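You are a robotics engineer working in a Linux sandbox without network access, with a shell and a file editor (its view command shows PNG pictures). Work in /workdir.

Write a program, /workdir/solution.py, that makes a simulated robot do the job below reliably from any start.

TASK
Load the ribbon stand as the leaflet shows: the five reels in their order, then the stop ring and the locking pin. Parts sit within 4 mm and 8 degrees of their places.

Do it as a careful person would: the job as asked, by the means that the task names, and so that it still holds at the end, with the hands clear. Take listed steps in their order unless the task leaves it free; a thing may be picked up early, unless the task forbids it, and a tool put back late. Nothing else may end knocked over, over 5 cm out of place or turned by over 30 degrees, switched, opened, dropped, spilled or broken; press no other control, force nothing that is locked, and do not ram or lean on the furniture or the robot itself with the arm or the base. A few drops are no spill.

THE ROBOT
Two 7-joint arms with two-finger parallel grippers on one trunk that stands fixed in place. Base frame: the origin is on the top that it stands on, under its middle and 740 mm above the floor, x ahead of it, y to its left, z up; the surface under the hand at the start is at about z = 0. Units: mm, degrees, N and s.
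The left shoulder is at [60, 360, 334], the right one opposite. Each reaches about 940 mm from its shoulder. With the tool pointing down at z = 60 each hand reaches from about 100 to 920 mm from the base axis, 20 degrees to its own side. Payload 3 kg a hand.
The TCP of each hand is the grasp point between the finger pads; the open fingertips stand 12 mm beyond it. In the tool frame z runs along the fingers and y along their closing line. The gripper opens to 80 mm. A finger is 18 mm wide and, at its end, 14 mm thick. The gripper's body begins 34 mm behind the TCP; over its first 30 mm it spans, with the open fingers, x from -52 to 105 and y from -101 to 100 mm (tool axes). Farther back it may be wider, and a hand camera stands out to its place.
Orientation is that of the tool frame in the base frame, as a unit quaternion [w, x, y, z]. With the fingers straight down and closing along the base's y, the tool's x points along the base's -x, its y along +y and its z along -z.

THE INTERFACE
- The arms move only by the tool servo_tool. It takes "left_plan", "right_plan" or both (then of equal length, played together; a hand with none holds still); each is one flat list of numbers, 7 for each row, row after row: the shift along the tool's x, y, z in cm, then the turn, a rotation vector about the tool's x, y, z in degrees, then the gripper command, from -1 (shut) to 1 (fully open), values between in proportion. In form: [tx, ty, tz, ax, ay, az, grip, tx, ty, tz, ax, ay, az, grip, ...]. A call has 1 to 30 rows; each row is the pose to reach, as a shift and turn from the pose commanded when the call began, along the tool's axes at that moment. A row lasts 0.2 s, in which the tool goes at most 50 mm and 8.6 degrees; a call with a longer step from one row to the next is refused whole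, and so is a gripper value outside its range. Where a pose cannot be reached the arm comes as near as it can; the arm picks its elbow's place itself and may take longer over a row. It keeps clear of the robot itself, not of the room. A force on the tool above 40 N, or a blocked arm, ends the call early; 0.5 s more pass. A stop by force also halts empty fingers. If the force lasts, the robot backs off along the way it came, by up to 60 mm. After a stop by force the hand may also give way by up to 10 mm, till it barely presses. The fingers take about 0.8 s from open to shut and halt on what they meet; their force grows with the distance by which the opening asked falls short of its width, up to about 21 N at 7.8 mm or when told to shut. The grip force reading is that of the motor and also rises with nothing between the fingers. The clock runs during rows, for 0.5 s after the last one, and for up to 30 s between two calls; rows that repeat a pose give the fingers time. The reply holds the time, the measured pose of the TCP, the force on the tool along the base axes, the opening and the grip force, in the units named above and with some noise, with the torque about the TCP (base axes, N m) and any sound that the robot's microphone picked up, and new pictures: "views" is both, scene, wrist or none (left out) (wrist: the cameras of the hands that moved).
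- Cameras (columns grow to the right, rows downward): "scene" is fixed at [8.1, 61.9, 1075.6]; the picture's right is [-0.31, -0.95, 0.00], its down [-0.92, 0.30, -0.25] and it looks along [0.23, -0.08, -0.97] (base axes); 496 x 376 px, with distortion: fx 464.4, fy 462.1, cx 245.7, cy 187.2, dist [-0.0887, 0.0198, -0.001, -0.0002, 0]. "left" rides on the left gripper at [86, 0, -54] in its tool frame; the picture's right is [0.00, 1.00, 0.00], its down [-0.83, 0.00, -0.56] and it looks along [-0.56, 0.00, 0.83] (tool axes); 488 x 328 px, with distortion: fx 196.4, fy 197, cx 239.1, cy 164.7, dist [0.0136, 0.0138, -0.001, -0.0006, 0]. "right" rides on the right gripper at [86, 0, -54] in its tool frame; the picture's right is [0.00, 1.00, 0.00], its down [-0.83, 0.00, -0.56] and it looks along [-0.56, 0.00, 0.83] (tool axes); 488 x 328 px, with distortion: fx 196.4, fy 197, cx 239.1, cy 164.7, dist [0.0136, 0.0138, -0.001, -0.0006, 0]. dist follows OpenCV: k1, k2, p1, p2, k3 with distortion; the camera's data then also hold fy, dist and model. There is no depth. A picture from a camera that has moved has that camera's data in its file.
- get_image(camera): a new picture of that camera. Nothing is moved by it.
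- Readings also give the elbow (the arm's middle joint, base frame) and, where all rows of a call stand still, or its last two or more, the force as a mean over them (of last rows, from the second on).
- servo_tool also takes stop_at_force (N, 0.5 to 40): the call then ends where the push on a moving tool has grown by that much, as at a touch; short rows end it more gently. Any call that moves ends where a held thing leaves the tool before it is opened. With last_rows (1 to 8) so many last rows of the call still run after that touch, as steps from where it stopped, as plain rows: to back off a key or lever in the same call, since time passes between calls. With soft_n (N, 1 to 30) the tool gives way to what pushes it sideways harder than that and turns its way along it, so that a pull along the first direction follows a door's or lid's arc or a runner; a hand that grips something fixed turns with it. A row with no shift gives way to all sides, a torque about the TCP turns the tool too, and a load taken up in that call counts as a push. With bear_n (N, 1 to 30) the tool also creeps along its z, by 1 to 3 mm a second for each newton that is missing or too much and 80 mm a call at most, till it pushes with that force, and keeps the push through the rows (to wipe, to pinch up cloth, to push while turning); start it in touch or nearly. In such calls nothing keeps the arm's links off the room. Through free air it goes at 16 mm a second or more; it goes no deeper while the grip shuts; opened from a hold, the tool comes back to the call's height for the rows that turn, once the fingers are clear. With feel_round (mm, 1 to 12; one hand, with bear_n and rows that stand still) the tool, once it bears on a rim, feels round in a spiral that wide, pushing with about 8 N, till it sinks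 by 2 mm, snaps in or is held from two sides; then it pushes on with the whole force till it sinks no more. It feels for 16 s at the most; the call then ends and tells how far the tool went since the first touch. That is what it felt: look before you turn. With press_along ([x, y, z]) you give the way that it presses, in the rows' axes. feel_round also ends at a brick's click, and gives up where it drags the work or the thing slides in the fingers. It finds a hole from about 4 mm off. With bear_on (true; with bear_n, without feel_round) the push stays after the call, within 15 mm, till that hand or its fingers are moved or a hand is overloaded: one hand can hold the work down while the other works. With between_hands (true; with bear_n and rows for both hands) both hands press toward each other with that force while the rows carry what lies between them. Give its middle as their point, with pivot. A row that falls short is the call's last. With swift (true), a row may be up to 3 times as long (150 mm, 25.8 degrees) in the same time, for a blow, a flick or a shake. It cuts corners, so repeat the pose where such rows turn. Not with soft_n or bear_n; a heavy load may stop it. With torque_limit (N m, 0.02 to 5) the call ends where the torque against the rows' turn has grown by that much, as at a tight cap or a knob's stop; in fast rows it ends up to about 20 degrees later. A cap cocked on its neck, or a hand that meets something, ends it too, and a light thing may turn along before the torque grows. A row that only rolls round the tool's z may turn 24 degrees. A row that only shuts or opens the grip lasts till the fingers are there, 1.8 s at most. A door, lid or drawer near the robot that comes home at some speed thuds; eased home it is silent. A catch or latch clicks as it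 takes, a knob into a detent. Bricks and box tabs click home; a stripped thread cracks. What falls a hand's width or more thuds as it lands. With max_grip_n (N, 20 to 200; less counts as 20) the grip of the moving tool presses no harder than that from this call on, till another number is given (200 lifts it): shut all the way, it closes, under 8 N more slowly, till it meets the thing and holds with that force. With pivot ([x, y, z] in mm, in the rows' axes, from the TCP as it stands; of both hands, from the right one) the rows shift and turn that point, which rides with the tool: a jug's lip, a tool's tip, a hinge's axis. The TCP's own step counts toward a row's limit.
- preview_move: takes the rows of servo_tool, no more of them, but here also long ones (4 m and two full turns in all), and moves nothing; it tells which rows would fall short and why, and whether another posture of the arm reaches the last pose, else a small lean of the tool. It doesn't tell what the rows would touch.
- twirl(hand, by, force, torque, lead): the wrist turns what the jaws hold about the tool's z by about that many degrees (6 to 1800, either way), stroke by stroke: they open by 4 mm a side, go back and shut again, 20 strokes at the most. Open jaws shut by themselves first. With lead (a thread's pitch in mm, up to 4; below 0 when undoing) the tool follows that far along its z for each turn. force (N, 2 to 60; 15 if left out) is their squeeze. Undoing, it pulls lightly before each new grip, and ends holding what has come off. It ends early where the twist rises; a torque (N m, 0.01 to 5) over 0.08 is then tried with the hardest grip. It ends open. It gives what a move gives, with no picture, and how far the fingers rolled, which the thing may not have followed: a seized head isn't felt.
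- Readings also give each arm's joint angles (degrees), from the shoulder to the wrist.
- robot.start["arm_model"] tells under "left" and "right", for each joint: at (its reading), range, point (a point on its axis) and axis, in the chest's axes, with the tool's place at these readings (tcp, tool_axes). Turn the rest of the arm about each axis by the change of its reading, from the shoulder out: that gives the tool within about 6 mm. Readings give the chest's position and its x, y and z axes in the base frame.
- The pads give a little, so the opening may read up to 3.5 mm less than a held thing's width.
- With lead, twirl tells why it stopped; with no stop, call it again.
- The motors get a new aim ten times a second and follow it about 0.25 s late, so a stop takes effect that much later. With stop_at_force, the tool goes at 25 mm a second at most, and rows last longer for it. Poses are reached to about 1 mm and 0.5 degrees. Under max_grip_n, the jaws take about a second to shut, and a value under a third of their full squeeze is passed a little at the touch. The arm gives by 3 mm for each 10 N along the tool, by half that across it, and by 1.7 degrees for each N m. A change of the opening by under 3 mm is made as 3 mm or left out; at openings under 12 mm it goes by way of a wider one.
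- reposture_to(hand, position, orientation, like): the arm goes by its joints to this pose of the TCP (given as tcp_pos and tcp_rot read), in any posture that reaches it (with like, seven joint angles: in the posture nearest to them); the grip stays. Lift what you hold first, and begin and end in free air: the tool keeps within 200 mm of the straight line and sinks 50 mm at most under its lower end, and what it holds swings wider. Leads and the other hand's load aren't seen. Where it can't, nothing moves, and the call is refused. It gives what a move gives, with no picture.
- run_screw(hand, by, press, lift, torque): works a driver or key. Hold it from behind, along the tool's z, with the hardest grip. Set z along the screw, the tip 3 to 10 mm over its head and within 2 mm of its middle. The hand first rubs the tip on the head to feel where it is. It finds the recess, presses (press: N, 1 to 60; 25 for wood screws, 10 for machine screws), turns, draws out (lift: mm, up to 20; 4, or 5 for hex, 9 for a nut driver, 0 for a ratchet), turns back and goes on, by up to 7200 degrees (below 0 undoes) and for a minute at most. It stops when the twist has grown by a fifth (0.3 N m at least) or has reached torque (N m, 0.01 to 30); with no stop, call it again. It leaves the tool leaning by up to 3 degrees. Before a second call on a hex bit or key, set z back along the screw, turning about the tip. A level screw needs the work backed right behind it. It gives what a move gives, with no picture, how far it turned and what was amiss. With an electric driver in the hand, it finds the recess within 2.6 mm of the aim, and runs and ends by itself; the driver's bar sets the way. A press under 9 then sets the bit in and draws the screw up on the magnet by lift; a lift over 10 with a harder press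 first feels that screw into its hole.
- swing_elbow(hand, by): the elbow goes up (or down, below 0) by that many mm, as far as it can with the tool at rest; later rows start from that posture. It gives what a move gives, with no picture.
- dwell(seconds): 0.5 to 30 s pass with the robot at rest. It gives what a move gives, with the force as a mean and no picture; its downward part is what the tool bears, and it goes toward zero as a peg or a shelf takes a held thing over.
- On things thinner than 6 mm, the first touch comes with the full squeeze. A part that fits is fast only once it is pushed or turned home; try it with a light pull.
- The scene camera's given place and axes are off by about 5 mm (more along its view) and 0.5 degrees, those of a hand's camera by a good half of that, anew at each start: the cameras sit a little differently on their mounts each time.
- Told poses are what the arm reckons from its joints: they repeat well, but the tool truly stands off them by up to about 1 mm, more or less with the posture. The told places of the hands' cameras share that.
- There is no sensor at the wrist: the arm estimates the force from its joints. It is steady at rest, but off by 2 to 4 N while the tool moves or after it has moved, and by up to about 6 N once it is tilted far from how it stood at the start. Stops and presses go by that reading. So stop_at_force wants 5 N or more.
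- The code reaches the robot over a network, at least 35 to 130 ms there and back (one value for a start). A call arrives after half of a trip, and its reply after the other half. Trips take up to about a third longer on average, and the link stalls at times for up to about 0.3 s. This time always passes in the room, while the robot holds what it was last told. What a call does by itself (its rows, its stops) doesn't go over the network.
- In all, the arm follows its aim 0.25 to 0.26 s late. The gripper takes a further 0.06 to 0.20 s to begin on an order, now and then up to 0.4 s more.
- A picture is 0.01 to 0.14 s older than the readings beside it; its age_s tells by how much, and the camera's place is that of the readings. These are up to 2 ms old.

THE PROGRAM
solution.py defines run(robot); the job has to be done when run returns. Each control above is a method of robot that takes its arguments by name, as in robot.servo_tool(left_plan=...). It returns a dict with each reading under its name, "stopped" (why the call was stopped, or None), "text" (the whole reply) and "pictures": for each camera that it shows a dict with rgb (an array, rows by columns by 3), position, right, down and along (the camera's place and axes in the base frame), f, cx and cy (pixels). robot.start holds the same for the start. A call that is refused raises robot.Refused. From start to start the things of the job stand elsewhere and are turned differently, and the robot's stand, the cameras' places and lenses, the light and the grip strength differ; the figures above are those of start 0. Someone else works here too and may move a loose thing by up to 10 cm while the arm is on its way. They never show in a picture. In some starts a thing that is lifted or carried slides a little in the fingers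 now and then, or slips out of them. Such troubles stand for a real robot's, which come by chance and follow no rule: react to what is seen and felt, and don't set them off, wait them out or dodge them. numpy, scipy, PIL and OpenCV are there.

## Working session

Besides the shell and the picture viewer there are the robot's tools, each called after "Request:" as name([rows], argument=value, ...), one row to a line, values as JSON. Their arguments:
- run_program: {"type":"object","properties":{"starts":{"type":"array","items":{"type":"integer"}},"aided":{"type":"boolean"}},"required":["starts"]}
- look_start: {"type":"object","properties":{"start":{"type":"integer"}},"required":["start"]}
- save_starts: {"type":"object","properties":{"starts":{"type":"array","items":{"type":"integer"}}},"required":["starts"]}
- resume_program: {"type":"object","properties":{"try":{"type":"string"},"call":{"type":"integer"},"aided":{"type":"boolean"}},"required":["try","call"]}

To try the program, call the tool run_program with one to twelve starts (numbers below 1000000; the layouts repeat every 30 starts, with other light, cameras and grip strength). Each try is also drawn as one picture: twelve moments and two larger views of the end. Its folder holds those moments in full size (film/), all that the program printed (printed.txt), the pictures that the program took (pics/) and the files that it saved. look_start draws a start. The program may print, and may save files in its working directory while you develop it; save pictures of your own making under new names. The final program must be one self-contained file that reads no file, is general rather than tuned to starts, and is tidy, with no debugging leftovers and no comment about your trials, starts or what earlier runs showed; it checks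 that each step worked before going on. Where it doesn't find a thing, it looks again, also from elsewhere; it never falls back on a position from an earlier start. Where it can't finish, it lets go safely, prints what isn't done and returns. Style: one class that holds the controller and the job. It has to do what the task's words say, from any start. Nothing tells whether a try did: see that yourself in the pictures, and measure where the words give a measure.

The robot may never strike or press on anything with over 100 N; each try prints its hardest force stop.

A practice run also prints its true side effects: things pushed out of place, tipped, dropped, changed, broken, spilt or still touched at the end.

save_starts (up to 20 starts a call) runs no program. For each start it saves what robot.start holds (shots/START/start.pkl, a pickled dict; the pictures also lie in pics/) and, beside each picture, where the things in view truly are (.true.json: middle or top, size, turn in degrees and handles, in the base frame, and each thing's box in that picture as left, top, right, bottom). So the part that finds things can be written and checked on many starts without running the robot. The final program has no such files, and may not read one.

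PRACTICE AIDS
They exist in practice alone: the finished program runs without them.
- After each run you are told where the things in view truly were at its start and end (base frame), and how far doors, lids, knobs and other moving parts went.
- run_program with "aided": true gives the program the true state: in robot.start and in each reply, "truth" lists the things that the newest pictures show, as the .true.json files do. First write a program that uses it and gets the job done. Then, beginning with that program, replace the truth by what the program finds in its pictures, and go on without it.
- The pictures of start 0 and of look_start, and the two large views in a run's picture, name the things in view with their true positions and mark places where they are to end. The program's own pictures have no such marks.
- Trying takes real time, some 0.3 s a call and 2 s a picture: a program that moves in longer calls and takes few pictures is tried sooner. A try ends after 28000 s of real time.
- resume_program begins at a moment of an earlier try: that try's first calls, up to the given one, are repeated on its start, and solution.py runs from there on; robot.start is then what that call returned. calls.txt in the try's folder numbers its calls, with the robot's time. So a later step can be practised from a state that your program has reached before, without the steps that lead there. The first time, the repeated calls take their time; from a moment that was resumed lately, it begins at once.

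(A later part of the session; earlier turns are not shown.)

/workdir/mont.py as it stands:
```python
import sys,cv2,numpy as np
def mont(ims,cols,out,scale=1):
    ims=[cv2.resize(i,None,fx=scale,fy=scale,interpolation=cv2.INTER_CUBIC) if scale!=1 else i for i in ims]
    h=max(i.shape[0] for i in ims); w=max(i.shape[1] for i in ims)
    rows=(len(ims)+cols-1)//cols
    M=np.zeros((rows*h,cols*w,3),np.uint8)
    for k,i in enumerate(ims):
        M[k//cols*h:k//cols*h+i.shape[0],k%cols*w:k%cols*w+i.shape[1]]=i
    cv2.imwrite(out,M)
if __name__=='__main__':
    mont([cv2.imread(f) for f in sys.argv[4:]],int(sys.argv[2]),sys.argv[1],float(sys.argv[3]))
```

Request:
run_program(starts=[60,63,64,67,68,70,73,76,77,79,84,87], aided=true)

```text
start 60: the program ran to its end; ended at 523 s after 255 calls; force stops 0; side effects: none; picture: runs/069_start60/film.png
truly, at the start (base frame, mm): ribbon stand middle [373.0, -65.0, 59.0], turned 35.0 degrees; red ribbon reel middle [445.0, -362.0, 39.0], turned -180.0 degrees; gold ribbon reel middle [335.0, 110.0, 39.0], turned 180.0 degrees; green ribbon reel middle [359.0, -273.0, 39.0], turned -180.0 degrees; pink ribbon reel middle [425.0, 200.0, 39.0], turned 180.0 degrees; blue ribbon reel middle [275.0, -364.0, 39.0], turned -180.0 degrees; stop ring middle [250.0, 110.0, 30.0], turned -180.0 degrees; locking pin middle [447.0, 275.0, 10.0], turned -90.0 degrees; stand leaflet middle [615.0, -80.0, 133.0], turned -90.0 degrees; parts board middle [340.0, 160.0, 8.0], turned -90.0 degrees
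truly, at the end (base frame, mm): ribbon stand middle [373.0, -65.0, 59.0], turned 35.0 degrees; red ribbon reel middle [445.0, -362.0, 39.0], turned -180.0 degrees; gold ribbon reel middle [335.0, 110.0, 39.0], turned 180.0 degrees; green ribbon reel middle [323.0, -101.0, 95.0], turned -55.0 degrees; pink ribbon reel middle [425.0, 200.0, 39.0], turned 180.0 degrees; blue ribbon reel middle [275.0, -364.0, 39.0], turned -180.0 degrees; stop ring middle [338.0, -90.0, 95.0], turned -55.0 degrees; locking pin middle [426.0, -29.0, 114.0], turned 125.0 degrees; stand leaflet middle [615.0, -80.0, 133.0], turned -90.0 degrees; parts board middle [340.0, 160.0, 8.0], turned -90.0 degrees; parts board middle [359.0, -318.0, 8.0], turned -90.0 degrees
Setback FORCED drop of green reel at [451.9  -9.7  96.1] t60
Setback: the green reel slipped out of the fingers t66
Setback: no grip can bring the green reel to the stand t83
Setback FORCED drop of stop ring at [447.  -14.  101.5] t234
Setback: the stop ring slipped out of the fingers t240
Setback: the locking pin has moved t370
Setback FORCED drop of locking pin at [557.8 353.7 174.7] t416
Setback: the locking pin slipped out of the fingers t421
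Setback FORCED drop of locking pin at [430.7 -25.7 195.7] t482
Setback: the locking pin slipped out of the fingers t487
Setback END [True, True, True] t523
real 1143 cpu 142 calls 255 pics 58

start 63: the program ran to its end; ended at 924 s after 382 calls; force stops 0; side effects: none; picture: runs/069_start63/film.png
truly, at the start (base frame, mm): ribbon stand middle [323.0, -116.0, 59.0], turned -155.0 degrees; red ribbon reel middle [388.0, -410.0, 39.0], turned 180.0 degrees; gold ribbon reel middle [275.0, 55.0, 39.0], turned 177.0 degrees; green ribbon reel middle [303.0, -320.0, 39.0], turned 180.0 degrees; pink ribbon reel middle [369.0, 140.0, 39.0], turned 177.0 degrees; blue ribbon reel middle [218.0, -410.0, 39.0], turned 180.0 degrees; stop ring middle [190.0, 60.0, 30.0], turned 177.0 degrees; locking pin middle [285.0, 278.0, 10.0], turned -61.0 degrees; stand leaflet middle [559.0, -96.0, 133.0], turned -91.0 degrees; parts board middle [303.0, -365.0, 8.0], turned -90.0 degrees
truly, at the end (base frame, mm): ribbon stand middle [323.0, -116.0, 59.0], turned -155.0 degrees; red ribbon reel middle [388.0, -410.0, 39.0], turned 180.0 degrees; gold ribbon reel middle [275.0, 55.0, 39.0], turned 177.0 degrees; blue ribbon reel middle [218.0, -410.0, 39.0], turned 180.0 degrees; locking pin middle [265.0, -143.0, 114.0], turned -120.0 degrees; parts board middle [303.0, -365.0, 8.0], turned -90.0 degrees; stand leaflet middle [559.0, -96.0, 133.0], turned -91.0 degrees; parts board middle [282.0, 105.0, 8.0], turned -93.0 degrees
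Setback FORCED drop of green reel at [ 225.2 -163.2  175.1] t58
Setback: the green reel slipped out of the fingers t64
Setback FORCED drop of stop ring at [ 232.2 -154.1  101.1] t258
Setback: the stop ring slipped out of the fingers t264
Setback: the stop ring is not seen where it was t444
Setback FORCED drop of locking pin at [480.1 299.5 174.6] t661
Setback: the locking pin slipped out of the fingers t666
Setback: no grip can bring the locking pin to the stand t689
Setback: the locking pin has moved t772
Setback FORCED drop of locking pin at [480.2 303.4 175. ] t838
Setback: the locking pin slipped out of the fingers t844
Setback END [True, True, True] t923
real 2408 cpu 503 calls 382 pics 79

start 64: the program ran to its end; ended at 640 s after 227 calls; force stops 0; side effects: none; picture: runs/069_start64/film.png
truly, at the start (base frame, mm): ribbon stand middle [280.0, -95.0, 59.0], turned 156.0 degrees; red ribbon reel middle [427.0, -373.0, 39.0], turned 177.0 degrees; gold ribbon reel middle [323.0, 97.0, 39.0], turned -175.0 degrees; green ribbon reel middle [346.0, -279.0, 39.0], turned 177.0 degrees; pink ribbon reel middle [405.0, 194.0, 39.0], turned -175.0 degrees; blue ribbon reel middle [257.0, -365.0, 39.0], turned 177.0 degrees; stop ring middle [239.0, 90.0, 30.0], turned -175.0 degrees; locking pin middle [466.0, 238.0, 10.0], turned 171.0 degrees; stand leaflet middle [615.0, -80.0, 133.0], turned -90.0 degrees; parts board middle [324.0, 147.0, 8.0], turned -85.0 degrees
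truly, at the end (base frame, mm): ribbon stand middle [280.0, -95.0, 59.0], turned 156.0 degrees; red ribbon reel middle [337.0, -120.0, 95.0], turned 66.0 degrees; gold ribbon reel middle [323.0, 97.0, 39.0], turned -175.0 degrees; green ribbon reel middle [346.0, -279.0, 39.0], turned 177.0 degrees; pink ribbon reel middle [405.0, 194.0, 39.0], turned -175.0 degrees; blue ribbon reel middle [257.0, -365.0, 39.0], turned 177.0 degrees; stop ring middle [170.0, -46.0, 6.0], turned -22.0 degrees; locking pin middle [466.0, 238.0, 10.0], turned 171.0 degrees; parts board middle [324.0, 147.0, 8.0], turned -85.0 degrees
Setback FORCED drop of red reel at [180.8 -52.6 175.2] t58
Setback: the red reel slipped out of the fingers t64
Setback: the hand fell short of its goal t176
Setback FORCED drop of stop ring at [188.2 -53.9 107.1] t272
Setback: the stop ring slipped out of the fingers t277
Setback: no grip can bring the stop ring to the stand t297
Setback: the stop ring did not come along with the fingertips t393
Setback: no grip can bring the stop ring to the stand t393
Setback: no grip can bring the stop ring to the stand t440
Setback: no grip can bring the stop ring to the stand t482
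Setback: no grip can bring the stop ring to the stand t522
Setback: no grip can bring the stop ring to the stand t565
Setback: no grip can bring the stop ring to the stand t609
Setback END [True, False, False] t609
real 2286 cpu 491 calls 227 pics 59

start 67: the program ran to its end; ended at 906 s after 320 calls; force stops 0; side effects: none; picture: runs/069_start67/film.png
truly, at the start (base frame, mm): ribbon stand middle [367.0, -135.0, 59.0], turned -98.0 degrees; red ribbon reel middle [389.0, -439.0, 39.0], turned 178.0 degrees; gold ribbon reel middle [285.0, 60.0, 39.0], turned 180.0 degrees; green ribbon reel middle [308.0, -346.0, 39.0], turned 178.0 degrees; pink ribbon reel middle [375.0, 150.0, 39.0], turned 180.0 degrees; blue ribbon reel middle [219.0, -432.0, 39.0], turned 178.0 degrees; stop ring middle [200.0, 60.0, 30.0], turned -180.0 degrees; stand leaflet middle [565.0, -130.0, 133.0], turned -90.0 degrees
truly, at the end (base frame, mm): ribbon stand middle [367.0, -135.0, 59.0], turned -98.0 degrees; red ribbon reel middle [389.0, -439.0, 39.0], turned 178.0 degrees; gold ribbon reel middle [285.0, 60.0, 39.0], turned -180.0 degrees; green ribbon reel middle [375.0, -74.0, 95.0], turned -8.0 degrees; pink ribbon reel middle [375.0, 150.0, 39.0], turned -180.0 degrees; blue ribbon reel middle [219.0, -432.0, 39.0], turned 178.0 degrees; stop ring middle [373.0, -93.0, 95.0], turned -8.0 degrees; locking pin middle [668.0, 190.0, 10.0], turned 112.0 degrees; parts board middle [290.0, 110.0, 8.0], turned -90.0 degrees; stand leaflet middle [565.0, -130.0, 133.0], turned -90.0 degrees
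Setback FORCED drop of green reel at [ 350.1 -242.1  175.2] t54
Setback: the green reel slipped out of the fingers t60
Setback FORCED drop of stop ring at [ 354.2 -233.2  102.1] t185
Setback: the stop ring slipped out of the fingers t190
Setback: the stop ring has moved t250
Setback: the locking pin has moved t558
Setback FORCED drop of locking pin at [434.4 169.2 203.5] t604
Setback: the locking pin slipped out of the fingers t610
Setback: no grip can bring the locking pin to the stand t625
Setback: no grip can bring the locking pin to the stand t668
Setback: no grip can bring the locking pin to the stand t713
Setback: no grip can bring the locking pin to the stand t754
Setback: no grip can bring the locking pin to the stand t797
Setback: no grip can bring the locking pin to the stand t842
Setback: no grip can bring the locking pin to the stand t880
Setback END [True, True, False] t880
real 2405 cpu 524 calls 320 pics 77

start 68: the program ran to its end; ended at 635 s after 298 calls; force stops 0; side effects: none; picture: runs/069_start68/film.png
truly, at the start (base frame, mm): ribbon stand middle [302.0, -107.0, 59.0], turned 158.0 degrees; red ribbon reel middle [434.0, -370.0, 39.0], turned -174.0 degrees; gold ribbon reel middle [330.0, 125.0, 39.0], turned -173.0 degrees; green ribbon reel middle [339.0, -290.0, 39.0], turned -174.0 degrees; pink ribbon reel middle [408.0, 225.0, 39.0], turned -173.0 degrees; blue ribbon reel middle [265.0, -389.0, 39.0], turned -174.0 degrees; stop ring middle [246.0, 114.0, 30.0], turned -173.0 degrees; locking pin middle [317.0, -27.0, 10.0], turned 89.0 degrees; stand leaflet middle [609.0, -74.0, 133.0], turned -91.0 degrees; parts board middle [329.0, 175.0, 8.0], turned -83.0 degrees; parts board middle [344.0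, -335.0, 8.0], turned -84.0 degrees
truly, at the end (base frame, mm): ribbon stand middle [302.0, -107.0, 59.0], turned 158.0 degrees; red ribbon reel middle [434.0, -370.0, 39.0], turned -174.0 degrees; gold ribbon reel middle [330.0, 125.0, 39.0], turned -173.0 degrees; green ribbon reel middle [339.0, -290.0, 39.0], turned -174.0 degrees; pink ribbon reel middle [362.0, -131.0, 95.0], turned 68.0 degrees; blue ribbon reel middle [265.0, -389.0, 39.0], turned -174.0 degrees; stop ring middle [347.0, -125.0, 95.0], turned -112.0 degrees; locking pin middle [242.0, -83.0, 114.0], turned -88.0 degrees; parts board middle [329.0, 175.0, 8.0], turned -83.0 degrees; parts board middle [344.0, -335.0, 8.0], turned -84.0 degrees; stand leaflet middle [609.0, -74.0, 133.0], turned -91.0 degrees
Setback FORCED drop of pink reel at [205.7 -67.8  94.9] t60
Setback: the pink reel slipped out of the fingers t65
Setback FORCED drop of stop ring at [218.9 -70.7 102.5] t330
Setback: the stop ring slipped out of the fingers t335
Setback FORCED drop of locking pin at [317.5 -27.8 175.2] t456
Setback: the locking pin slipped out of the fingers t462
Setback FORCED drop of locking pin at [406.8   0.8  13.8] t533
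Setback: the stand is not seen where it was t578
Setback: the stand is not seen where it was t598
Setback END [True, True, True] t635
real 1374 cpu 168 calls 298 pics 65

start 70: the program ran to its end; ended at 1086 s after 420 calls; force stops 1, the hardest at 40 N; side effects: none; picture: runs/069_start70/film.png
truly, at the start (base frame, mm): ribbon stand middle [231.0, -93.0, 59.0], turned 146.0 degrees; red ribbon reel middle [439.0, -374.0, 39.0], turned -177.0 degrees; gold ribbon reel middle [312.0, 105.0, 39.0], turned -177.0 degrees; green ribbon reel middle [349.0, -289.0, 39.0], turned -177.0 degrees; pink ribbon reel middle [398.0, 199.0, 39.0], turned -177.0 degrees; blue ribbon reel middle [269.0, -383.0, 39.0], turned -177.0 degrees; stop ring middle [227.0, 101.0, 30.0], turned -177.0 degrees; locking pin middle [310.0, 370.0, 10.0], turned 86.0 degrees; stand leaflet middle [615.0, -80.0, 133.0], turned -90.0 degrees; parts board middle [315.0, 155.0, 8.0], turned -87.0 degrees; parts board middle [352.0, -334.0, 8.0], turned -87.0 degrees
truly, at the end (base frame, mm): ribbon stand middle [231.0, -93.0, 59.0], turned 146.0 degrees; red ribbon reel middle [439.0, -374.0, 39.0], turned -177.0 degrees; gold ribbon reel middle [312.0, 105.0, 39.0], turned -177.0 degrees; green ribbon reel middle [349.0, -289.0, 39.0], turned -177.0 degrees; pink ribbon reel middle [285.0, -129.0, 96.0], turned -124.0 degrees; blue ribbon reel middle [269.0, -383.0, 39.0], turned -177.0 degrees; stop ring middle [272.0, -120.0, 95.0], turned 56.0 degrees; locking pin middle [178.0, -57.0, 114.0], turned 71.0 degrees; parts board middle [315.0, 155.0, 8.0], turned -87.0 degrees; parts board middle [352.0, -334.0, 8.0], turned -87.0 degrees; stand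 leaflet middle [615.0, -80.0, 133.0], turned -90.0 degrees
Setback FORCED drop of pink reel at [146.2 -35.5  95.4] t58
Setback: the pink reel slipped out of the fingers t63
Setback FORCED drop of stop ring at [158.4 -41.4 104.1] t356
Setback: the stop ring slipped out of the fingers t361
Setback: the stop ring has moved t420
Setback: the stop ring has moved t464
Setback: the stop ring has moved t505
Setback: the stop ring has moved t536
Setback: the stop ring has moved t576
Setback: the stop ring has moved t615
Setback: the hand met something on its way t664
Setback FORCED drop of locking pin at [243.   12.2 287.4] t854
Setback: the locking pin slipped out of the fingers t859
Setback FORCED drop of locking pin at [272.4  50.3 163.1] t928
Setback: the locking pin slipped out of the fingers t933
Setback: the stand is not seen where it was t1042
Setback END [True, True, True] t1086
real 2608 cpu 618 calls 420 pics 85

start 73: the program ran to its end; ended at 624 s after 274 calls; force stops 0; side effects: none; picture: runs/069_start73/film.png
truly, at the start (base frame, mm): ribbon stand middle [316.0, -68.0, 59.0], turned -18.0 degrees; red ribbon reel middle [389.0, -375.0, 39.0], turned 179.0 degrees; gold ribbon reel middle [315.0, 175.0, 39.0], turned -90.0 degrees; green ribbon reel middle [306.0, -283.0, 39.0], turned 179.0 degrees; pink ribbon reel middle [225.0, 266.0, 39.0], turned -90.0 degrees; blue ribbon reel middle [219.0, -371.0, 39.0], turned 179.0 degrees; stop ring middle [314.0, 91.0, 30.0], turned -90.0 degrees; locking pin middle [423.0, 202.0, 10.0], turned 80.0 degrees; stand leaflet middle [565.0, -80.0, 133.0], turned -90.0 degrees; parts board middle [265.0, 181.0, 8.0], turned 0.0 degrees
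truly, at the end (base frame, mm): ribbon stand middle [316.0, -68.0, 59.0], turned -18.0 degrees; red ribbon reel middle [389.0, -375.0, 39.0], turned 179.0 degrees; gold ribbon reel middle [254.0, -48.0, 95.0], turned 72.0 degrees; green ribbon reel middle [306.0, -283.0, 39.0], turned 179.0 degrees; pink ribbon reel middle [225.0, 266.0, 39.0], turned -90.0 degrees; blue ribbon reel middle [219.0, -371.0, 39.0], turned 179.0 degrees; stop ring middle [269.0, -53.0, 95.0], turned 72.0 degrees; locking pin middle [376.0, -88.0, 114.0], turned 71.0 degrees; stand leaflet middle [567.0, -80.0, 133.0], turned -90.0 degrees; parts board middle [305.0, -328.0, 8.0], turned -91.0 degrees; parts board middle [265.0, 181.0, 8.0], turned 0.0 degrees
Setback FORCED drop of gold reel at [ 413.9 -103.6  174.7] t59
Setback: the gold reel slipped out of the fingers t65
Setback: the gold reel has moved t114
Setback: there is no room for the fingers round the gold reel t146
Setback FORCED drop of stop ring at [399.5 -94.4  97.4] t393
Setback: the stop ring slipped out of the fingers t398
Setback FORCED drop of locking pin at [479.8 299.8 174.9] t520
Setback: the locking pin slipped out of the fingers t525
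Setback FORCED drop of locking pin at [382.3 -90.1 157.3] t583
Setback: the locking pin slipped out of the fingers t588
Setback END [True, True, True] t623
real 1580 cpu 220 calls 274 pics 59

start 76: the program ran to its end; ended at 477 s after 233 calls; force stops 0; side effects: none; picture: runs/069_start76/film.png
truly, at the start (base frame, mm): ribbon stand middle [280.0, -78.0, 59.0], turned -145.0 degrees; red ribbon reel middle [431.0, -393.0, 39.0], turned 175.0 degrees; gold ribbon reel middle [317.0, 117.0, 39.0], turned 176.0 degrees; green ribbon reel middle [354.0, -296.0, 39.0], turned 175.0 degrees; pink ribbon reel middle [413.0, 201.0, 39.0], turned 176.0 degrees; blue ribbon reel middle [261.0, -378.0, 39.0], turned 175.0 degrees; stop ring middle [233.0, 123.0, 30.0], turned 176.0 degrees; locking pin middle [506.0, 331.0, 10.0], turned -51.0 degrees; stand leaflet middle [613.0, -83.0, 133.0], turned -91.0 degrees; parts board middle [350.0, -341.0, 8.0], turned -95.0 degrees
truly, at the end (base frame, mm): ribbon stand middle [280.0, -78.0, 59.0], turned -145.0 degrees; red ribbon reel middle [331.0, -43.0, 95.0], turned 125.0 degrees; green ribbon reel middle [354.0, -296.0, 39.0], turned 174.0 degrees; pink ribbon reel middle [413.0, 201.0, 39.0], turned 176.0 degrees; blue ribbon reel middle [261.0, -378.0, 39.0], turned 175.0 degrees; stop ring middle [315.0, -54.0, 95.0], turned -55.0 degrees; locking pin middle [227.0, -115.0, 114.0], turned -2.0 degrees; parts board middle [350.0, -341.0, 8.0], turned -95.0 degrees; parts board middle [326.0, 167.0, 8.0], turned -94.0 degrees; stand leaflet middle [613.0, -83.0, 133.0], turned -91.0 degrees
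Setback FORCED drop of red reel at [ 307.9 -150.9  203.2] t64
Setback: the red reel slipped out of the fingers t70
Setback FORCED drop of stop ring at [232.5 121.1 175.1] t301
Setback: the stop ring slipped out of the fingers t306
Setback FORCED drop of locking pin at [ 230.8 -108.3  196.3] t440
Setback: the locking pin slipped out of the fingers t445
Setback END [True, True, True] t476
real 1050 cpu 130 calls 233 pics 47

start 77: the program ran to its end; ended at 898 s after 394 calls; force stops 0; side effects: none; picture: runs/069_start77/film.png
truly, at the start (base frame, mm): ribbon stand middle [351.0, 8.0, 59.0], turned 25.0 degrees; red ribbon reel middle [441.0, -260.0, 39.0], turned -176.0 degrees; gold ribbon reel middle [314.0, 206.0, 39.0], turned 179.0 degrees; green ribbon reel middle [351.0, -175.0, 39.0], turned -176.0 degrees; pink ribbon reel middle [405.0, 294.0, 39.0], turned 179.0 degrees; blue ribbon reel middle [272.0, -271.0, 39.0], turned -176.0 degrees; stop ring middle [229.0, 207.0, 30.0], turned 179.0 degrees; locking pin middle [480.0, 147.0, 8.0], turned -65.0 degrees; stand leaflet middle [615.0, 20.0, 133.0], turned -90.0 degrees; parts board middle [320.0, 256.0, 8.0], turned -91.0 degrees; parts board middle [354.0, -220.0, 8.0], turned -86.0 degrees
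truly, at the end (base frame, mm): ribbon stand middle [351.0, 8.0, 59.0], turned 25.0 degrees; red ribbon reel middle [441.0, -260.0, 39.0], turned -176.0 degrees; gold ribbon reel middle [314.0, 206.0, 39.0], turned 179.0 degrees; green ribbon reel middle [351.0, -175.0, 39.0], turned -176.0 degrees; pink ribbon reel middle [405.0, 294.0, 39.0], turned 179.0 degrees; blue ribbon reel middle [294.0, -18.0, 95.0], turned -65.0 degrees; stop ring middle [312.0, -10.0, 95.0], turned 115.0 degrees; locking pin middle [409.0, 34.0, 114.0], turned 149.0 degrees; stand leaflet middle [615.0, 20.0, 133.0], turned -90.0 degrees; parts board middle [319.0, 256.0, 8.0], turned -91.0 degrees; parts board middle [354.0, -220.0, 8.0], turned -86.0 degrees
Setback FORCED drop of blue reel at [447.5  52.  175.5] t57
Setback: the blue reel slipped out of the fingers t63
Setback FORCED drop of stop ring at [451.6  72.9 247.1] t295
Setback: the stop ring slipped out of the fingers t300
Setback: the stop ring has moved t412
Setback: the locking pin has moved t577
Setback FORCED drop of locking pin at [ 536.6 -416.6  174.5] t624
Setback: the locking pin slipped out of the fingers t629
Setback FORCED drop of locking pin at [ 554.6 -307.9  405.3] t686
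Setback: the locking pin slipped out of the fingers t691
Setback END [True, True, True] t898
real 1941 cpu 285 calls 394 pics 77

start 79: the program ran to its end; ended at 952 s after 391 calls; force stops 0; side effects: none; picture: runs/069_start79/film.png
truly, at the start (base frame, mm): ribbon stand middle [257.0, -136.0, 59.0], turned 152.0 degrees; red ribbon reel middle [435.0, -420.0, 39.0], turned 176.0 degrees; gold ribbon reel middle [331.0, 53.0, 39.0], turned -171.0 degrees; green ribbon reel middle [357.0, -324.0, 39.0], turned 176.0 degrees; pink ribbon reel middle [406.0, 156.0, 39.0], turned -171.0 degrees; blue ribbon reel middle [266.0, -407.0, 39.0], turned 176.0 degrees; stop ring middle [247.0, 40.0, 30.0], turned -171.0 degrees; locking pin middle [481.0, 103.0, 10.0], turned 170.0 degrees; stand leaflet middle [615.0, -130.0, 133.0], turned -90.0 degrees; parts board middle [354.0, -369.0, 8.0], turned -94.0 degrees
truly, at the end (base frame, mm): ribbon stand middle [257.0, -136.0, 59.0], turned 152.0 degrees; red ribbon reel middle [435.0, -420.0, 39.0], turned 176.0 degrees; gold ribbon reel middle [331.0, 53.0, 39.0], turned -171.0 degrees; green ribbon reel middle [357.0, -324.0, 39.0], turned 176.0 degrees; pink ribbon reel middle [406.0, 156.0, 39.0], turned -171.0 degrees; blue ribbon reel middle [311.0, -166.0, 95.0], turned 62.0 degrees; stop ring middle [295.0, -157.0, 95.0], turned -118.0 degrees; locking pin middle [264.0, -48.0, 23.0], turned -99.0 degrees; parts board middle [329.0, 103.0, 8.0], turned -81.0 degrees; stand leaflet middle [615.0, -130.0, 133.0], turned -90.0 degrees; parts board middle [354.0, -369.0, 8.0], turned -94.0 degrees
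Setback FORCED drop of blue reel at [ 337.2 -270.4  334. ] t55
Setback: the blue reel slipped out of the fingers t61
Setback: the blue reel did not come along with the fingertips t136
Setback FORCED drop of stop ring at [168.8 -88.6 100.5] t359
Setback: the stop ring slipped out of the fingers t364
Setback FORCED drop of locking pin at [529.7 290.7  44. ] t660
Setback: the locking pin slipped out of the fingers t665
Setback FORCED drop of locking pin at [ 204.8 -106.8  195.9] t725
Setback: the locking pin slipped out of the fingers t730
Setback: the locking pin was not found t746
Setback: the locking pin has moved t804
Setback: no grip can bring the locking pin to the stand t804
Setback: the locking pin has moved t872
Setback: no grip can bring the locking pin to the stand t872
Setback: the locking pin was not found t900
Setback: the locking pin has moved t951
Setback END [True, True, False] t951
real 2381 cpu 454 calls 391 pics 87

start 84: the program ran to its end; ended at 769 s after 351 calls; force stops 0; side effects: none; picture: runs/069_start84/film.png
truly, at the start (base frame, mm): ribbon stand middle [291.0, -87.0, 59.0], turned -165.0 degrees; red ribbon reel middle [438.0, -378.0, 39.0], turned -176.0 degrees; gold ribbon reel middle [334.0, 109.0, 39.0], turned -168.0 degrees; green ribbon reel middle [348.0, -294.0, 39.0], turned -176.0 degrees; pink ribbon reel middle [403.0, 216.0, 39.0], turned -168.0 degrees; blue ribbon reel middle [269.0, -389.0, 39.0], turned -176.0 degrees; stop ring middle [251.0, 91.0, 30.0], turned -168.0 degrees; locking pin middle [316.0, 397.0, 10.0], turned 8.0 degrees; stand leaflet middle [615.0, -72.0, 133.0], turned -90.0 degrees; parts board middle [328.0, 159.0, 8.0], turned -78.0 degrees; parts board middle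 [351.0, -338.0, 8.0], turned -86.0 degrees
truly, at the end (base frame, mm): ribbon stand middle [291.0, -86.0, 59.0], turned -165.0 degrees; red ribbon reel middle [438.0, -378.0, 39.0], turned -177.0 degrees; green ribbon reel middle [351.0, -71.0, 95.0], turned -75.0 degrees; pink ribbon reel middle [403.0, 216.0, 39.0], turned -168.0 degrees; blue ribbon reel middle [269.0, -389.0, 39.0], turned -177.0 degrees; stop ring middle [332.0, -76.0, 95.0], turned -75.0 degrees; locking pin middle [229.0, -102.0, 114.0], turned -77.0 degrees; parts board middle [351.0, -338.0, 8.0], turned -86.0 degrees; parts board middle [328.0, 159.0, 8.0], turned -78.0 degrees; stand leaflet middle [615.0, -72.0, 133.0], turned -90.0 degrees
Setback FORCED drop of green reel at [ 184.9 -114.9  175.4] t55
Setback: the green reel slipped out of the fingers t60
Setback: the green reel did not come along with the fingertips t131
Setback FORCED drop of stop ring at [ 194.1 -111.3  174.4] t285
Setback: the stop ring slipped out of the fingers t290
Setback FORCED drop of locking pin at [374.  147.7 250. ] t539
Setback: the locking pin slipped out of the fingers t544
Setback FORCED drop of locking pin at [338.  215.8 175.1] t612
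Setback: the locking pin slipped out of the fingers t616
Setback END [True, True, True] t769
real 2069 cpu 348 calls 351 pics 70

start 87: the program ran to its end; ended at 931 s after 295 calls; force stops 0; side effects: none; picture: runs/069_start87/film.png
truly, at the start (base frame, mm): ribbon stand middle [197.0, -127.0, 59.0], turned 139.0 degrees; red ribbon reel middle [385.0, -407.0, 39.0], turned 179.0 degrees; gold ribbon reel middle [255.0, 64.0, 39.0], turned 175.0 degrees; green ribbon reel middle [302.0, -315.0, 39.0], turned 179.0 degrees; pink ribbon reel middle [352.0, 146.0, 39.0], turned 175.0 degrees; blue ribbon reel middle [215.0, -403.0, 39.0], turned 179.0 degrees; stop ring middle [170.0, 71.0, 30.0], turned 175.0 degrees; locking pin middle [508.0, 271.0, 10.0], turned 130.0 degrees; stand leaflet middle [562.0, -170.0, 133.0], turned -91.0 degrees; parts board middle [301.0, -360.0, 8.0], turned -91.0 degrees; parts board middle [264.0, 113.0, 8.0], turned -95.0 degrees
truly, at the end (base frame, mm): ribbon stand middle [197.0, -127.0, 59.0], turned 139.0 degrees; red ribbon reel middle [385.0, -407.0, 39.0], turned 178.0 degrees; gold ribbon reel middle [255.0, 64.0, 39.0], turned 175.0 degrees; green ribbon reel middle [244.0, -168.0, 95.0], turned 49.0 degrees; pink ribbon reel middle [352.0, 146.0, 39.0], turned 175.0 degrees; blue ribbon reel middle [215.0, -403.0, 39.0], turned 178.0 degrees; stop ring middle [122.0, -75.0, 32.0], turned -131.0 degrees; locking pin middle [508.0, 271.0, 10.0], turned 130.0 degrees; stand leaflet middle [562.0, -170.0, 133.0], turned -91.0 degrees; parts board middle [301.0, -360.0, 8.0], turned -91.0 degrees
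Setback FORCED drop of green reel at [288.7 -63.3 231.9] t58
Setback: the green reel slipped out of the fingers t64
Setback: the hand met something on its way t128
Setback: the hand met something on its way t172
Setback: the hand met something on its way t224
Setback: the hand met something on its way t276
Setback: the green reel has moved t402
Setback FORCED drop of stop ring at [131.  -65.2 100.3] t594
Setback: the stop ring slipped out of the fingers t599
Setback: no grip can bring the stop ring to the stand t621
Setback: no grip can bring the stop ring to the stand t662
Setback: no grip can bring the stop ring to the stand t705
Setback: no grip can bring the stop ring to the stand t748
Setback: no grip can bring the stop ring to the stand t782
Setback: no grip can bring the stop ring to the stand t824
Setback: no grip can bring the stop ring to the stand t869
Setback: no grip can bring the stop ring to the stand t909
Setback END [True, False, False] t909
real 2774 cpu 802 calls 295 pics 73
```

```bash
cd /workdir; cat /tmp/s1.txt /tmp/s2.txt; grep -n "stopped:" runs/069_start*/log.txt | cut -c1-250; grep -v furn runs/069_start70/log.txt | awk '/FORCED drop of stop/{f=1} f' | grep -v "reel n4" | cut -c1-210 | head -75
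```

```text
230 | red  5/3 | gold 3/2 | gree 3/1 | pink 1/2 | blue 1/1 | stop 5/0 | lock 1/3
231 | red  5/1 | gold 3/2 | gree 4/0 | pink 4/2 | blue 2/1 | stop 3/0 | lock 27/175!!
232 | red  5/1 | gold 2/2 | gree 3/1 | pink 2/2 | blue 3/0 | stop 2/0 | lock 9/43!!
233 | red  2/1 | gold 1/0 | gree 2/2 | pink 2/0 | blue 3/1 | stop 1/1 | lock 1/0
234 | red  3/4 | gold 2/0 | gree 2/0 | pink 2/1 | blue 4/0 | stop 3/1 | lock 27/180!!
235 | red  3/0 | gold 2/1 | gree 3/0 | pink 3/0 | blue 4/1 | stop 2/0 | lock 2/1
236 | red  3/1 | gold 2/3 | gree 1/1 | pink 2/1 | blue 3/2 | stop 3/1 | lock 3/1
237 | red  3/1 | gold 4/2 | gree 3/1 | pink 4/2 | blue 2/1 | stop 5/2 | lock 3/2
238 | red  4/1 | gold 2/1 | gree 4/1 | pink 3/1 | blue 1/1 | stop 2/0 | lock 2/0
239 | red  6/2 | gold 5/2 | gree 4/1 | pink 5/0 | blue 4/2 | stop 4/6 | lock 5/0
240 | red  3/0 | gold 3/1 | gree 2/0 | pink 3/0 | blue 2/1 | stop 2/0 | lock 29/179!!
241 | red  3/0 | gold 3/0 | gree 3/0 | pink 3/1 | blue 2/1 | stop 3/1 | lock 3/2
242 | red  7/6 | gold 3/4 | gree 4/2 | pink 5/1 | blue 3/1 | stop 3/0 | lock 4/0
243 | red  3/1 | gold 1/0 | gree 2/0 | pink 1/0 | blue 2/0 | stop 1/0 | lock 27/178!!
244 | red  3/1 | gold 1/0 | gree 2/0 | pink 1/1 | blue 3/0 | stop 1/0 | lock 25/179!!
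245 | red  5/0 | gold 3/1 | gree 4/0 | pink 3/1 | blue 4/1 | stop 3/2 | lock 26/178!!
246 | red  3/1 | gold 2/0 | gree 2/1 | pink 3/0 | blue 3/0 | stop 3/0 | lock 27/179!!
247 | red  6/4 | gold 2/1 | gree 2/3 | pink 3/1 | blue 4/0 | stop 2/0 | lock 27/179!!
248 | red  4/0 | gold 3/2 | gree 3/0 | pink 2/1 | blue 4/0 | stop 2/3 | lock 3/1
249 | red  4/1 | gold 2/2 | gree 2/0 | pink 1/2 | blue 3/1 | stop 1/2 | lock 18/91!!
250 | red  4/2 | gold 2/2 | gree 3/0 | pink 3/2 | blue 3/0 | stop 1/0 | lock 19/90!!
251 | red  5/2 | gold 2/0 | gree 2/0 | pink 3/0 | blue 4/1 | stop 2/0 | lock 2/0
252 | red  2/1 | gold 2/1 | gree 3/1 | pink 2/0 | blue 2/2 | stop 3/2 | lock 2/0
253 | red  3/0 | gold 6/0 | gree 2/0 | pink 6/10 | blue 2/1 | stop 1/5 | lock 24/179!!
254 | red  2/1 | gold 2/1 | gree 2/1 | pink 2/0 | blue 1/0 | stop 2/1 | lock 27/179!!
255 | red  4/0 | gold 2/1 | gree 2/0 | pink 1/0 | blue 3/0 | stop 1/1 | lock 2/0
256 | red  6/1 | gold 1/1 | gree 2/1 | pink 2/0 | blue 3/1 | stop 2/1 | lock 29/180!!
257 | red  3/1 | gold 1/0 | gree 2/1 | pink 3/0 | blue 2/2 | stop 2/0 | lock 27/156!!
258 | red  5/1 | gold 1/1 | gree 2/0 | pink 2/0 | blue 4/2 | stop 2/1 | lock 19/91!!
259 | red  2/1 | gold 1/0 | gree 2/0 | pink 2/0 | blue 3/0 | stop 0/2 | lock 27/179!!
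runs/069_start70/log.txt:134:  [223] stopped: stopped in row 12 (left hand): the force on the tool passed its limit at 40 N (the readings are from after the stop); the commanded pose is now the measured one
Setback FORCED drop of stop ring at [158.4 -41.4 104.1] t356
Setback: the stop ring slipped out of the fingers t361
[164] t363 survey
   [178] loose* stop ring n4 share 0.84 ratio 0.96 area 180 [0.84, 0.84, 0.85, 0.84, 0.42, 0.81, 0.48, 0.8, 173.0, 172.0, 171.0, 173.0, 174.0, 175.0, 170.0, 176.0] ERR[ 1.6 -3.2 -1.2] tilt 0.0/180
   [178] loose* locking pin n4 share 0.61 ratio 0.59 area 207 [0.61, 0.62, 0.63, 0.5, 0.68, 0.64, 0.43, 122.0, 124.0, 121.0, 84.0, 127.0, 130.0, 119.0] ERR[-0.8 -1.2  0.1] tilt 90.0/90
[178] t382 pick stop ring right cost 9.8 key [-5. -0.  4.] open 52 tool z [-4.  -6.6 -6.4]
   [183] loose stop ring n1 share 0.93 ratio 0.96 area 302 [0.88, 0.88, 0.86, 0.93, 265.0, 260.0, 263.0, 292.0] d[-2.  -0.2 -2.5 -1.2 -2.  21.3] ERR[-0.1 -1.4  0.7] tilt 21.4/180
   [183] loose* stop ring n1 share 0.88 ratio 0.98 area 307 [0.2, 0.13, 0.86, 0.54, 0.53, 0.51, 0.88, 0.76, 213.0, 168.0, 257.0, 112.0, 290.0, 274.0, 300.0, 304.0] ERR[ 0.2 -1.5  1.8] tilt 24.8/180
Setback: the stop ring has moved t420
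[183] t420 pick stop ring left cost 6.9 key [-6. -1.  2.] open 52 tool z [-4.5 -6.2 -6.4]
   [189] loose stop ring n1 share 0.95 ratio 0.94 area 344 [0.95, 0.88, 0.71, 0.76, 323.0, 324.0, 281.0, 294.0] d[-0.3  0.9 -0.1 -0.  -0.5  2.2] ERR[-0.8 -0.8  0.9] tilt 22.0/180
   [189] loose* stop ring n1 share 0.93 ratio 0.93 area 356 [0.74, 0.34, 0.73, 0.73, 0.5, 0.54, 0.88, 0.93, 80.0, 167.0, 293.0, 287.0, 336.0, 307.0, 332.0, 330.0] ERR[-0.6 -0.5 -3.7] tilt 28.3/180
   [191] loose stop ring n2 share 0.85 ratio 0.92 area 1693 [0.85, 0.75, 0.88, 0.86, 1564.0, 1542.0, 1547.0, 1529.0] d[ 0.1  0.5  0.5  0.  20.  -2.8] ERR[-0.7 -0.1  1.1] tilt 3.4/180
Setback: the stop ring has moved t464
[193] t467 pick stop ring right cost 9.4 key [-5. -0.  4.] open 52 tool z [-4.4 -6.3 -6.4]
   [199] loose stop ring n1 share 0.94 ratio 0.91 area 349 [0.81, 0.86, 0.9, 0.94, 308.0, 296.0, 309.0, 317.0] d[ 3.2 -1.5  0.5  0.8 -6.3 15.6] ERR[-0.4 -1.7 -2.1] tilt 18.4/180
   [199] loose* stop ring n1 share 0.91 ratio 0.95 area 369 [0.86, 0.84, 0.86, 0.85, 0.8, 0.76, 0.81, 0.91, 301.0, 315.0, 296.0, 306.0, 322.0, 338.0, 335.0, 352.0] ERR[ 0.1 -1.1  6. ] tilt 27.3/180
Setback: the stop ring has moved t505
[199] t505 pick stop ring right cost 8.3 key [-6. -1.  2.] open 52 tool z [-3.5 -6.8 -6.4]
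   [202] loose stop ring n1 share 0.87 ratio 0.96 area 294 [0.87, 0.87, 0.8, 0.89, 276.0, 282.0, 302.0, 305.0] d[ -0.1  -0.2   0.5 -34.1  17.9   5.5] ERR[ 0.1 -1.5 -1.9] tilt 0.0/180
   [202] loose* stop ring n1 share 0.85 ratio 0.92 area 337 [0.87, 0.42, 0.87, 0.85, 0.62, 0.56, 0.85, 0.85, 294.0, 140.0, 280.0, 283.0, 333.0, 312.0, 310.0, 293.0] ERR[-0.4 -1.9 -0.5] tilt 20.2/180
Setback: the stop ring has moved t536
[202] t536 pick stop ring left cost 13.7 key [-5.  0.  4.] open 52 tool z [-4.8 -6.  -6.4]
   [208] loose stop ring n1 share 0.83 ratio 0.94 area 317 [0.75, 0.76, 0.77, 0.83, 272.0, 267.0, 272.0, 298.0] d[ -3.7  -0.9   0.8   1.7   2.1 -25.5] ERR[-0.9 -0.9  1.8] tilt 25.5/180
   [208] loose* stop ring n1 share 0.88 ratio 0.97 area 304 [0.48, 0.75, 0.76, 0.73, 0.53, 0.62, 0.88, 0.78, 66.0, 277.0, 257.0, 264.0, 273.0, 311.0, 296.0, 307.0] ERR[-1.  -0.8 -0.8] tilt 28.1/180
Setback: the stop ring has moved t576
[208] t576 pick stop ring right cost 6.7 key [-6.  2.  1.] open 53 tool z [-3.4 -7.5 -5.7]
   [214] loose stop ring n1 share 0.91 ratio 0.97 area 350 [0.67, 0.67, 0.91, 0.94, 328.0, 342.0, 339.0, 321.0] d[ 3.1 -0.9 -2.5  0.  25.5  0. ] ERR[ 0.2 -1.6 -2. ] tilt 0.0/180
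   [214] loose* stop ring n1 share 0.96 ratio 0.97 area 347 [0.9, 0.93, 0.96, 0.9, 0.8, 0.83, 0.65, 0.69, 342.0, 349.0, 336.0, 336.0, 340.0, 344.0, 362.0, 354.0] ERR[ 0.2 -1.6 -2.1] tilt 0.0/180
Setback: the stop ring has moved t615
[214] t615 pick stop ring left cost 12.2 key [-5. -0.  3.] open 52 tool z [-6.  -5.6 -5.7]
   [220] loose stop ring n1 share 0.92 ratio 0.99 area 350 [0.92, 0.92, 0.9, 0.74, 347.0, 352.0, 346.0, 353.0] d[-0.5 -1.3  1.1  0.   0.   0. ] ERR[-1.5 -1.4 -1.6] tilt 0.0/180
   [220] loose* stop ring n1 share 0.92 ratio 0.98 area 369 [0.3, 0.92, 0.93, 0.91, 0.66, 0.4, 0.64, 0.64, 205.0, 363.0, 342.0, 347.0, 339.0, 357.0, 368.0, 365.0] ERR[-1.4 -1.3 -1.3] tilt 180.0/180
   [222] loose stop ring n2 share 0.80 ratio 0.99 area 2099 [0.8, 0.8, 0.81, 0.82, 2069.0, 2050.0, 2060.0, 2083.0] d[-1.1  0.9 -0.1 -0.   0.1 -0. ] ERR[-1.8 -0.5 -0.5] tilt 0.1/180
  [223] stopped: stopped in row 12 (left hand): the force on the tool passed its limit at 40 N (the readings are from after the stop); the commanded pose is now the measured one
   [223] glide STOP left [-1.7 -1.6 -1.2] force [1.4 1.6 0.6]
Setback: the hand met something on its way t664
[225] t667 pick stop ring right cost 13.0 key [-5. -0.  3.] open 52 tool z [-4.6 -6.8 -5.7]
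   [231] loose stop ring n1 share 0.96 ratio 0.97 area 370 [0.91, 0.96, 0.94, 0.94, 353.0, 359.0, 358.0, 353.0] d[  1.    2.   -0.1 -23.4   0.1   0. ] ERR[-0.1 -1.5 -1.5] tilt 0.0/180
   [231] loose* stop ring n1 share 0.96 ratio 0.99 area 352 [0.96, 0.28, 0.94, 0.94, 0.67, 0.6, 0.91, 0.92, 348.0, 260.0, 326.0, 347.0, 354.0, 352.0, 364.0, 344.0] ERR[-0.1 -1.5 -1.5] tilt 180.0/180
   [233] loose stop ring n2 share 0.75 ratio 0.96 area 2205 [0.75, 0.74, 0.77, 0.77, 2126.0, 2130.0, 2124.0, 2123.0] d[-2.4 -1.7  0.   0.  -0.   0.1] ERR[-0.2  0.2  0.9] tilt 0.1/180
   [235] loose stop ring n3 share 0.79 ratio 0.98 area 3555 [0.79, 0.8, 0.79, 0.81, 3494.0, 3574.0, 3501.0, 3483.0] d[ 0.4 -0.   0.2  0.   0.   0. ] ERR[-0.4  0.1  0.6] tilt 0.1/180
[240] t722 set_down
   [246] glide STOP left [ 0.4 -0.1 -2.9] force [-2.5 -1.5 -1.1]
[246] t742 release
[250] t747 pick stop ring left cost 2.7 key [0 0] open 52 tool z [ -0.    0.1 -10. ]
   [257] loose stop ring n1 share 0.85 ratio 0.71 area 571 [0.85, 0.85, 406.0, 398.0] d[ 0.8  0.5 -0.7 -0.   0.4 -0.2] ERR[-0.9 -0.1 -0.2] tilt 90.0/90
   [257] loose* stop ring n1 share 0.85 ratio 0.69 area 562 [0.85, 0.84, 0.84, 0.84, 388.0, 391.0, 409.0, 404.0] ERR[-0.9 -0.1 -0.2] tilt 90.0/90
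   [259] loose stop ring n2 share 0.79 ratio 0.80 area 2418 [0.79, 0.78, 1941.0, 1944.0] d[ 0.5 -0.4  0.9  0.   0.  -0.3] ERR[-0.5  0.4  0.7] tilt 90.0/90
   [261] loose stop ring n3 share 0.71 ratio 0.85 area 7401 [0.71, 0.72, 6272.0, 6282.0] d[-0.2 -0.2 -0.1 -0.  -0.1  0.5] ERR[-0.3  0.2  0.6] tilt 90.1/90
[266] t773 hang stop ring left cost 5.4
   [268] held stop ring n1 share 0.96 ratio 0.95 area 4699 [0.96, 0.96, 4461.0, 4455.0] d[-1.9 -0.1 -1.3 -0.  -0.6  0.4] ERR[-0.3 -0.1  0.7] tilt 90.6/90
   [270] held stop ring n1 share 0.78 ratio 0.92 area 4484 [0.78, 0.77, 4119.0, 4171.0] d[ 1.1 -0.1  0.5 -0.  -1.2  0.1] ERR[ 0.6 -0.7  0.9] tilt 91.6/90
   [272] glide ok left [ 0.3  0.8 -0.3] force [-0.9  2.2  0.2]
   [273] glide STOP left [-0.1 -0.1 -8.9] force [-1.   1.4 -0.6]
[273] t785 release
[277] t790 push_home stop ring
   [283] rod stop ring n1 share 1.00 ratio 0.92 area 1229 [0.17, 1.0, -77.0, 1125.0] seat[-115.7    0.3    0.3    0.    -0.     0. ] ERR[-0.  -0.4  0.4] tilt 89.8/90
   [286] glide STOP left [ 2.9 -1.9 -0.4] force [-0.9  0.7  0.1]
[288] t814 push_home stop ring
   [294] rod stop ring n1 share 0.90 ratio 0.84 area 1129 [0.9, 0.87, 947.0, 940.0] seat[ 0.3 -0.2  0.2 -0.   0.  -0.1] ERR[-1.6 -0.2  0.5] tilt 89.7/90
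[294] t822 pick locking pin right cost 8.0 key [35  0] open 36 tool z [ 0.5  5.7 -8.2]
   [300] loose locking pin n1 share 0.99 ratio 0.95 area 307 [0.99, 0.98, 0.99, 0.98, 293.0, 293.0, 292.0, 292.0] d[ 2.3  0.3 -0.2  0.   0.   1.2] ERR[-1.2  1.1 -0.2] tilt 90.0/90
   [300] loose* locking pin n1 share 0.99 ratio 0.95 area 307 [0.99, 0.98, 0.5, 0.99, 0.97, 0.96, 0.78, 293.0, 293.0, 168.0, 293.0, 295.0, 296.0, 263.0] ERR[-1.2  1.1 -0.2] tilt 90.0/90
   [302] loose locking pin n2 share 0.88 ratio 0.95 area 1302 [0.88, 0.87, 0.86, 0.87, 1238.0, 1239.0, 1231.0, 1243.0] d[-0.4 -0.6  0.   0.   0.  -0.1] ERR[-0.6  0.6 -0.2] tilt 90.0/90
   [304] loose locking pin n3 share 0.78 ratio 0.96 area 3659 [0.78, 0.79, 0.77, 0.76, 3503.0, 3500.0, 3497.0, 3499.0] d[-0.1 -0.3 -0.   0.  -0.  -0. ] ERR[-0.3  0.5 -0.2] tilt 90.0/90
[309] t851 insert_pin right cost 1.2
Setback FORCED drop of locking pin at [243.   12.2 287.4] t854
Setback: the locking pin slipped out of the fingers t859
[315] t859 survey
   [326] loose* locking pin n4 share 0.84 ratio 0.78 area 430 [0.75, 0.75, 0.68, 0.74, 0.84, 0.81, 0.35, 0.67, 338.0, 338.0, 318.0, 333.0, 335.0, 337.0, 151.0, 321.0] ERR[-3.4 -0.9  1.1] tilt 94.3/90
[326] t874 pick locking pin left cost 15.0 key [ 4. -0.  4.] open 36 tool z [-5.2  5.6 -6.4]
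   [329] loose locking pin n1 share 0.82 ratio 0.89 area 291 [0.77, 0.82, 0.78, 0.82, 251.0, 260.0, 249.0, 256.0] d[ 0.7 -2.9 -0.4  0.1  4.3  2.1] ERR[-2.1  1.3 -0.2] tilt 90.0/90
   [329] loose* locking pin n1 share 0.83 ratio 0.89 area 291 [0.83, 0.82, 0.82, 0.31, 0.79, 0.83, 0.47, 259.0, 259.0, 259.0, 161.0, 255.0, 255.0, 200.0] ERR[-2.1  1.3 -0.2] tilt 90.0/90
   [331] loose locking pin n2 share 0.76 ratio 0.92 area 1314 [0.76, 0.75, 0.75, 0.73, 1216.0, 1214.0, 1202.0, 1206.0] d[-1.7 -0.2  3.3 -0.   0.  -1.4] ERR[-0.6  0.5  3.1] tilt 90.0/90
```

```bash
cd /workdir; python3 - <<'EOF'
import glob,cv2
from mont import mont
ims=[]
for s,ks in ((64,(-30,-22,-2)),(67,(-6,-4,-2)),(79,(-12,-7,-2)),(87,(-6,-4,-2))):
    F=sorted(glob.glob(f'runs/069_start{s}/pics/*.png'))
    for k in ks:
        im=cv2.imread(F[k]); cv2.putText(im,f'{s} '+F[k].split('/')[-1],(5,15),0,.5,(0,0,255),1); ims.append(im)
mont(ims,3,'v/stuck.png')
EOF
grep -v furn runs/069_start79/log.txt | grep -v "reel n" | tail -22 | cut -c1-200; grep -v furn runs/069_start64/log.txt | grep -v "reel n" | grep -A14 "drag stop" | cut -c1-200
```

```text
Setback: the locking pin has moved t804
Setback: no grip can bring the locking pin to the stand t804
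[344] t804 survey
   [355] loose* locking pin n4 share 0.61 ratio 0.20 area 456 [0.6, 0.61, 0.78, 0.86, 0.59, 0.6, 1.0, 89.0, 92.0, 19.0, 7.0, 94.0, 98.0, 19.0] ERR[ -1.  -15.3 -13.2] tilt 90.0/180
[355] t842 pick locking pin right cost 8.9 key [35  0] open 36 tool z [-0.1 -5.7 -8.2]
   [361] loose locking pin n1 share 0.53 ratio -0.00 area 308 [0.58, 0.56, 0.53, 0.57, -7.0, -14.0, -0.0, -15.0] REJECTED
   [361] loose locking pin n1 share 0.53 ratio -0.00 area 308 [0.58, 0.54, 0.53, 0.53, -7.0, -10.0, -0.0, -6.0] REJECTED
   [361] loose* locking pin n1 share 0.86 ratio 0.53 area 190 [0.86, 0.5, 0.41, 0.41, 0.77, 0.29, 102.0, -8.0, 49.0, 47.0, 90.0, -9.0] ERR[ 0.5 -0.3  0. ] tilt 180.0/180
Setback: the locking pin has moved t872
Setback: no grip can bring the locking pin to the stand t872
[361] t872 survey
   [372] loose* locking pin n4 share 1.00 ratio 0.68 area 41 [0.23, 0.3, 0.35, 0.16, 1.0, 0.33, 0.41, 18.0, 19.0, 18.0, 16.0, 28.0, 21.0, 25.0] REJECTED
   [372] rod locking pin n4 share 0.29 ratio -0.49 area 366 [0.37, 0.29, -200.0, -181.0] REJECTED
Setback: the locking pin was not found t900
[372] t900 survey
   [385] loose* locking pin n4 share 0.72 ratio 0.38 area 291 [0.72, 0.69, 0.47, 0.49, 0.72, 0.72, 110.0, 76.0, -2.0, 4.0, 113.0, 81.0] ERR[ -1.7 -14.5 -13.2] tilt 90.0/180
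[385] t925 pick locking pin left cost 4.3 key [-6. -0.  0.] open 36 tool z [  0.  -0. -10.]
   [390] loose locking pin n1 share 0.60 ratio 0.39 area 372 [0.52, 0.6, 0.5, 0.62, 142.0, 146.0, 142.0, 156.0] d[-0.7 -0.6 -0.   0.  -0.  -3.6] ERR[ -3.  -13.5 -13.2] tilt 90.0/180
   [390] loose* locking pin n1 share 0.86 ratio 0.62 area 332 [0.86, 0.58, 0.48, 0.49, 0.61, 0.6, 206.0, 151.0, 76.0, 90.0, 187.0, 151.0] ERR[-0.6 -0.5  0. ] tilt 180.0/180
Setback: the locking pin has moved t951
Setback END [True, True, False] t951
real 2381 cpu 454 calls 391 pics 87
[160] t336 drag stop ring right cost 11.5 key [146.5  90.  -45.   29.8] open 13 tool z [-3.9 -5.9 -7.1]
   [165] loose stop ring n1 share 0.94 ratio 0.95 area 484 [0.94, 0.97, 0.96, 0.84, 462.0, 464.0, 467.0, 456.0] d[-3.  -0.6  1.   0.  -0.  -0. ] ERR[ 0.3 -0.7  0. ] tilt 180.0/180
   [165] loose* stop ring n1 share 0.97 ratio 0.94 area 482 [0.97, 0.97, 0.96, 0.97, 0.88, 0.46, 0.88, 0.87, 454.0, 450.0, 456.0, 450.0, 444.0, 442.0, 448.0, 452.0] ERR[ 0.4 -0.6  0. ] tilt 180.0/180
   [167] loose stop ring n2 share 0.99 ratio 0.97 area 1770 [0.99, 0.99, 0.98, 0.98, 1710.0, 1727.0, 1715.0, 1713.0] d[ 0.  -0.3  0.1  0.  -0.   0. ] ERR[ 0.5 -0.5  0. ] tilt 180.0/180
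   [169] loose stop ring n3 share 0.90 ratio 0.95 area 3329 [0.9, 0.91, 0.92, 0.9, 3155.0, 3150.0, 3173.0, 3195.0] d[ 0.   0.1 -0.1 -0.   0.   0. ] ERR[ 0.6 -0.4  0. ] tilt 180.0/180
   [171] glide STOP left [ -0.3  -0.1 -10.5] force [0.1 0.8 2.5]
   [173] glide ok left [0.9 0.1 1.8] force [0.  0.  1.4]
   [176] loose* stop ring n1 share 0.84 ratio 0.87 area 483 [0.84, 0.48, 0.83, 0.86, 0.7, 0.42, 0.88, 0.85, 423.0, 206.0, 413.0, 417.0, 404.0, 400.0, 424.0, 421.0] ERR[ 0.5 -0.4  0. ] tilt 0.0/180
Setback: the stop ring did not come along with the fingertips t393
Setback: no grip can bring the stop ring to the stand t393
[176] t393 survey
   [187] loose* stop ring n4 share 0.71 ratio 0.59 area 838 [0.35, 0.67, 0.71, 0.66, 0.48, 0.52, 0.63, 0.55, 366.0, 493.0, 497.0, 495.0, 447.0, 476.0, 495.0, 475.0] ERR[-0.1 -2.1  1.9] tilt 0.0/180
   [187] loose* locking pin n4 share 0.57 ratio 0.64 area 299 [0.6, 0.6, 0.51, 0.52, 0.57, 0.57, 0.6, 0.58, 176.0, 175.0, 178.0, 181.0, 193.0, 201.0, 135.0, 153.0] ERR[-3.5 -2.8  4.2] tilt 99.5/90
Setback: no grip can bring the stop ring to the stand t440
[187] t440 survey
```

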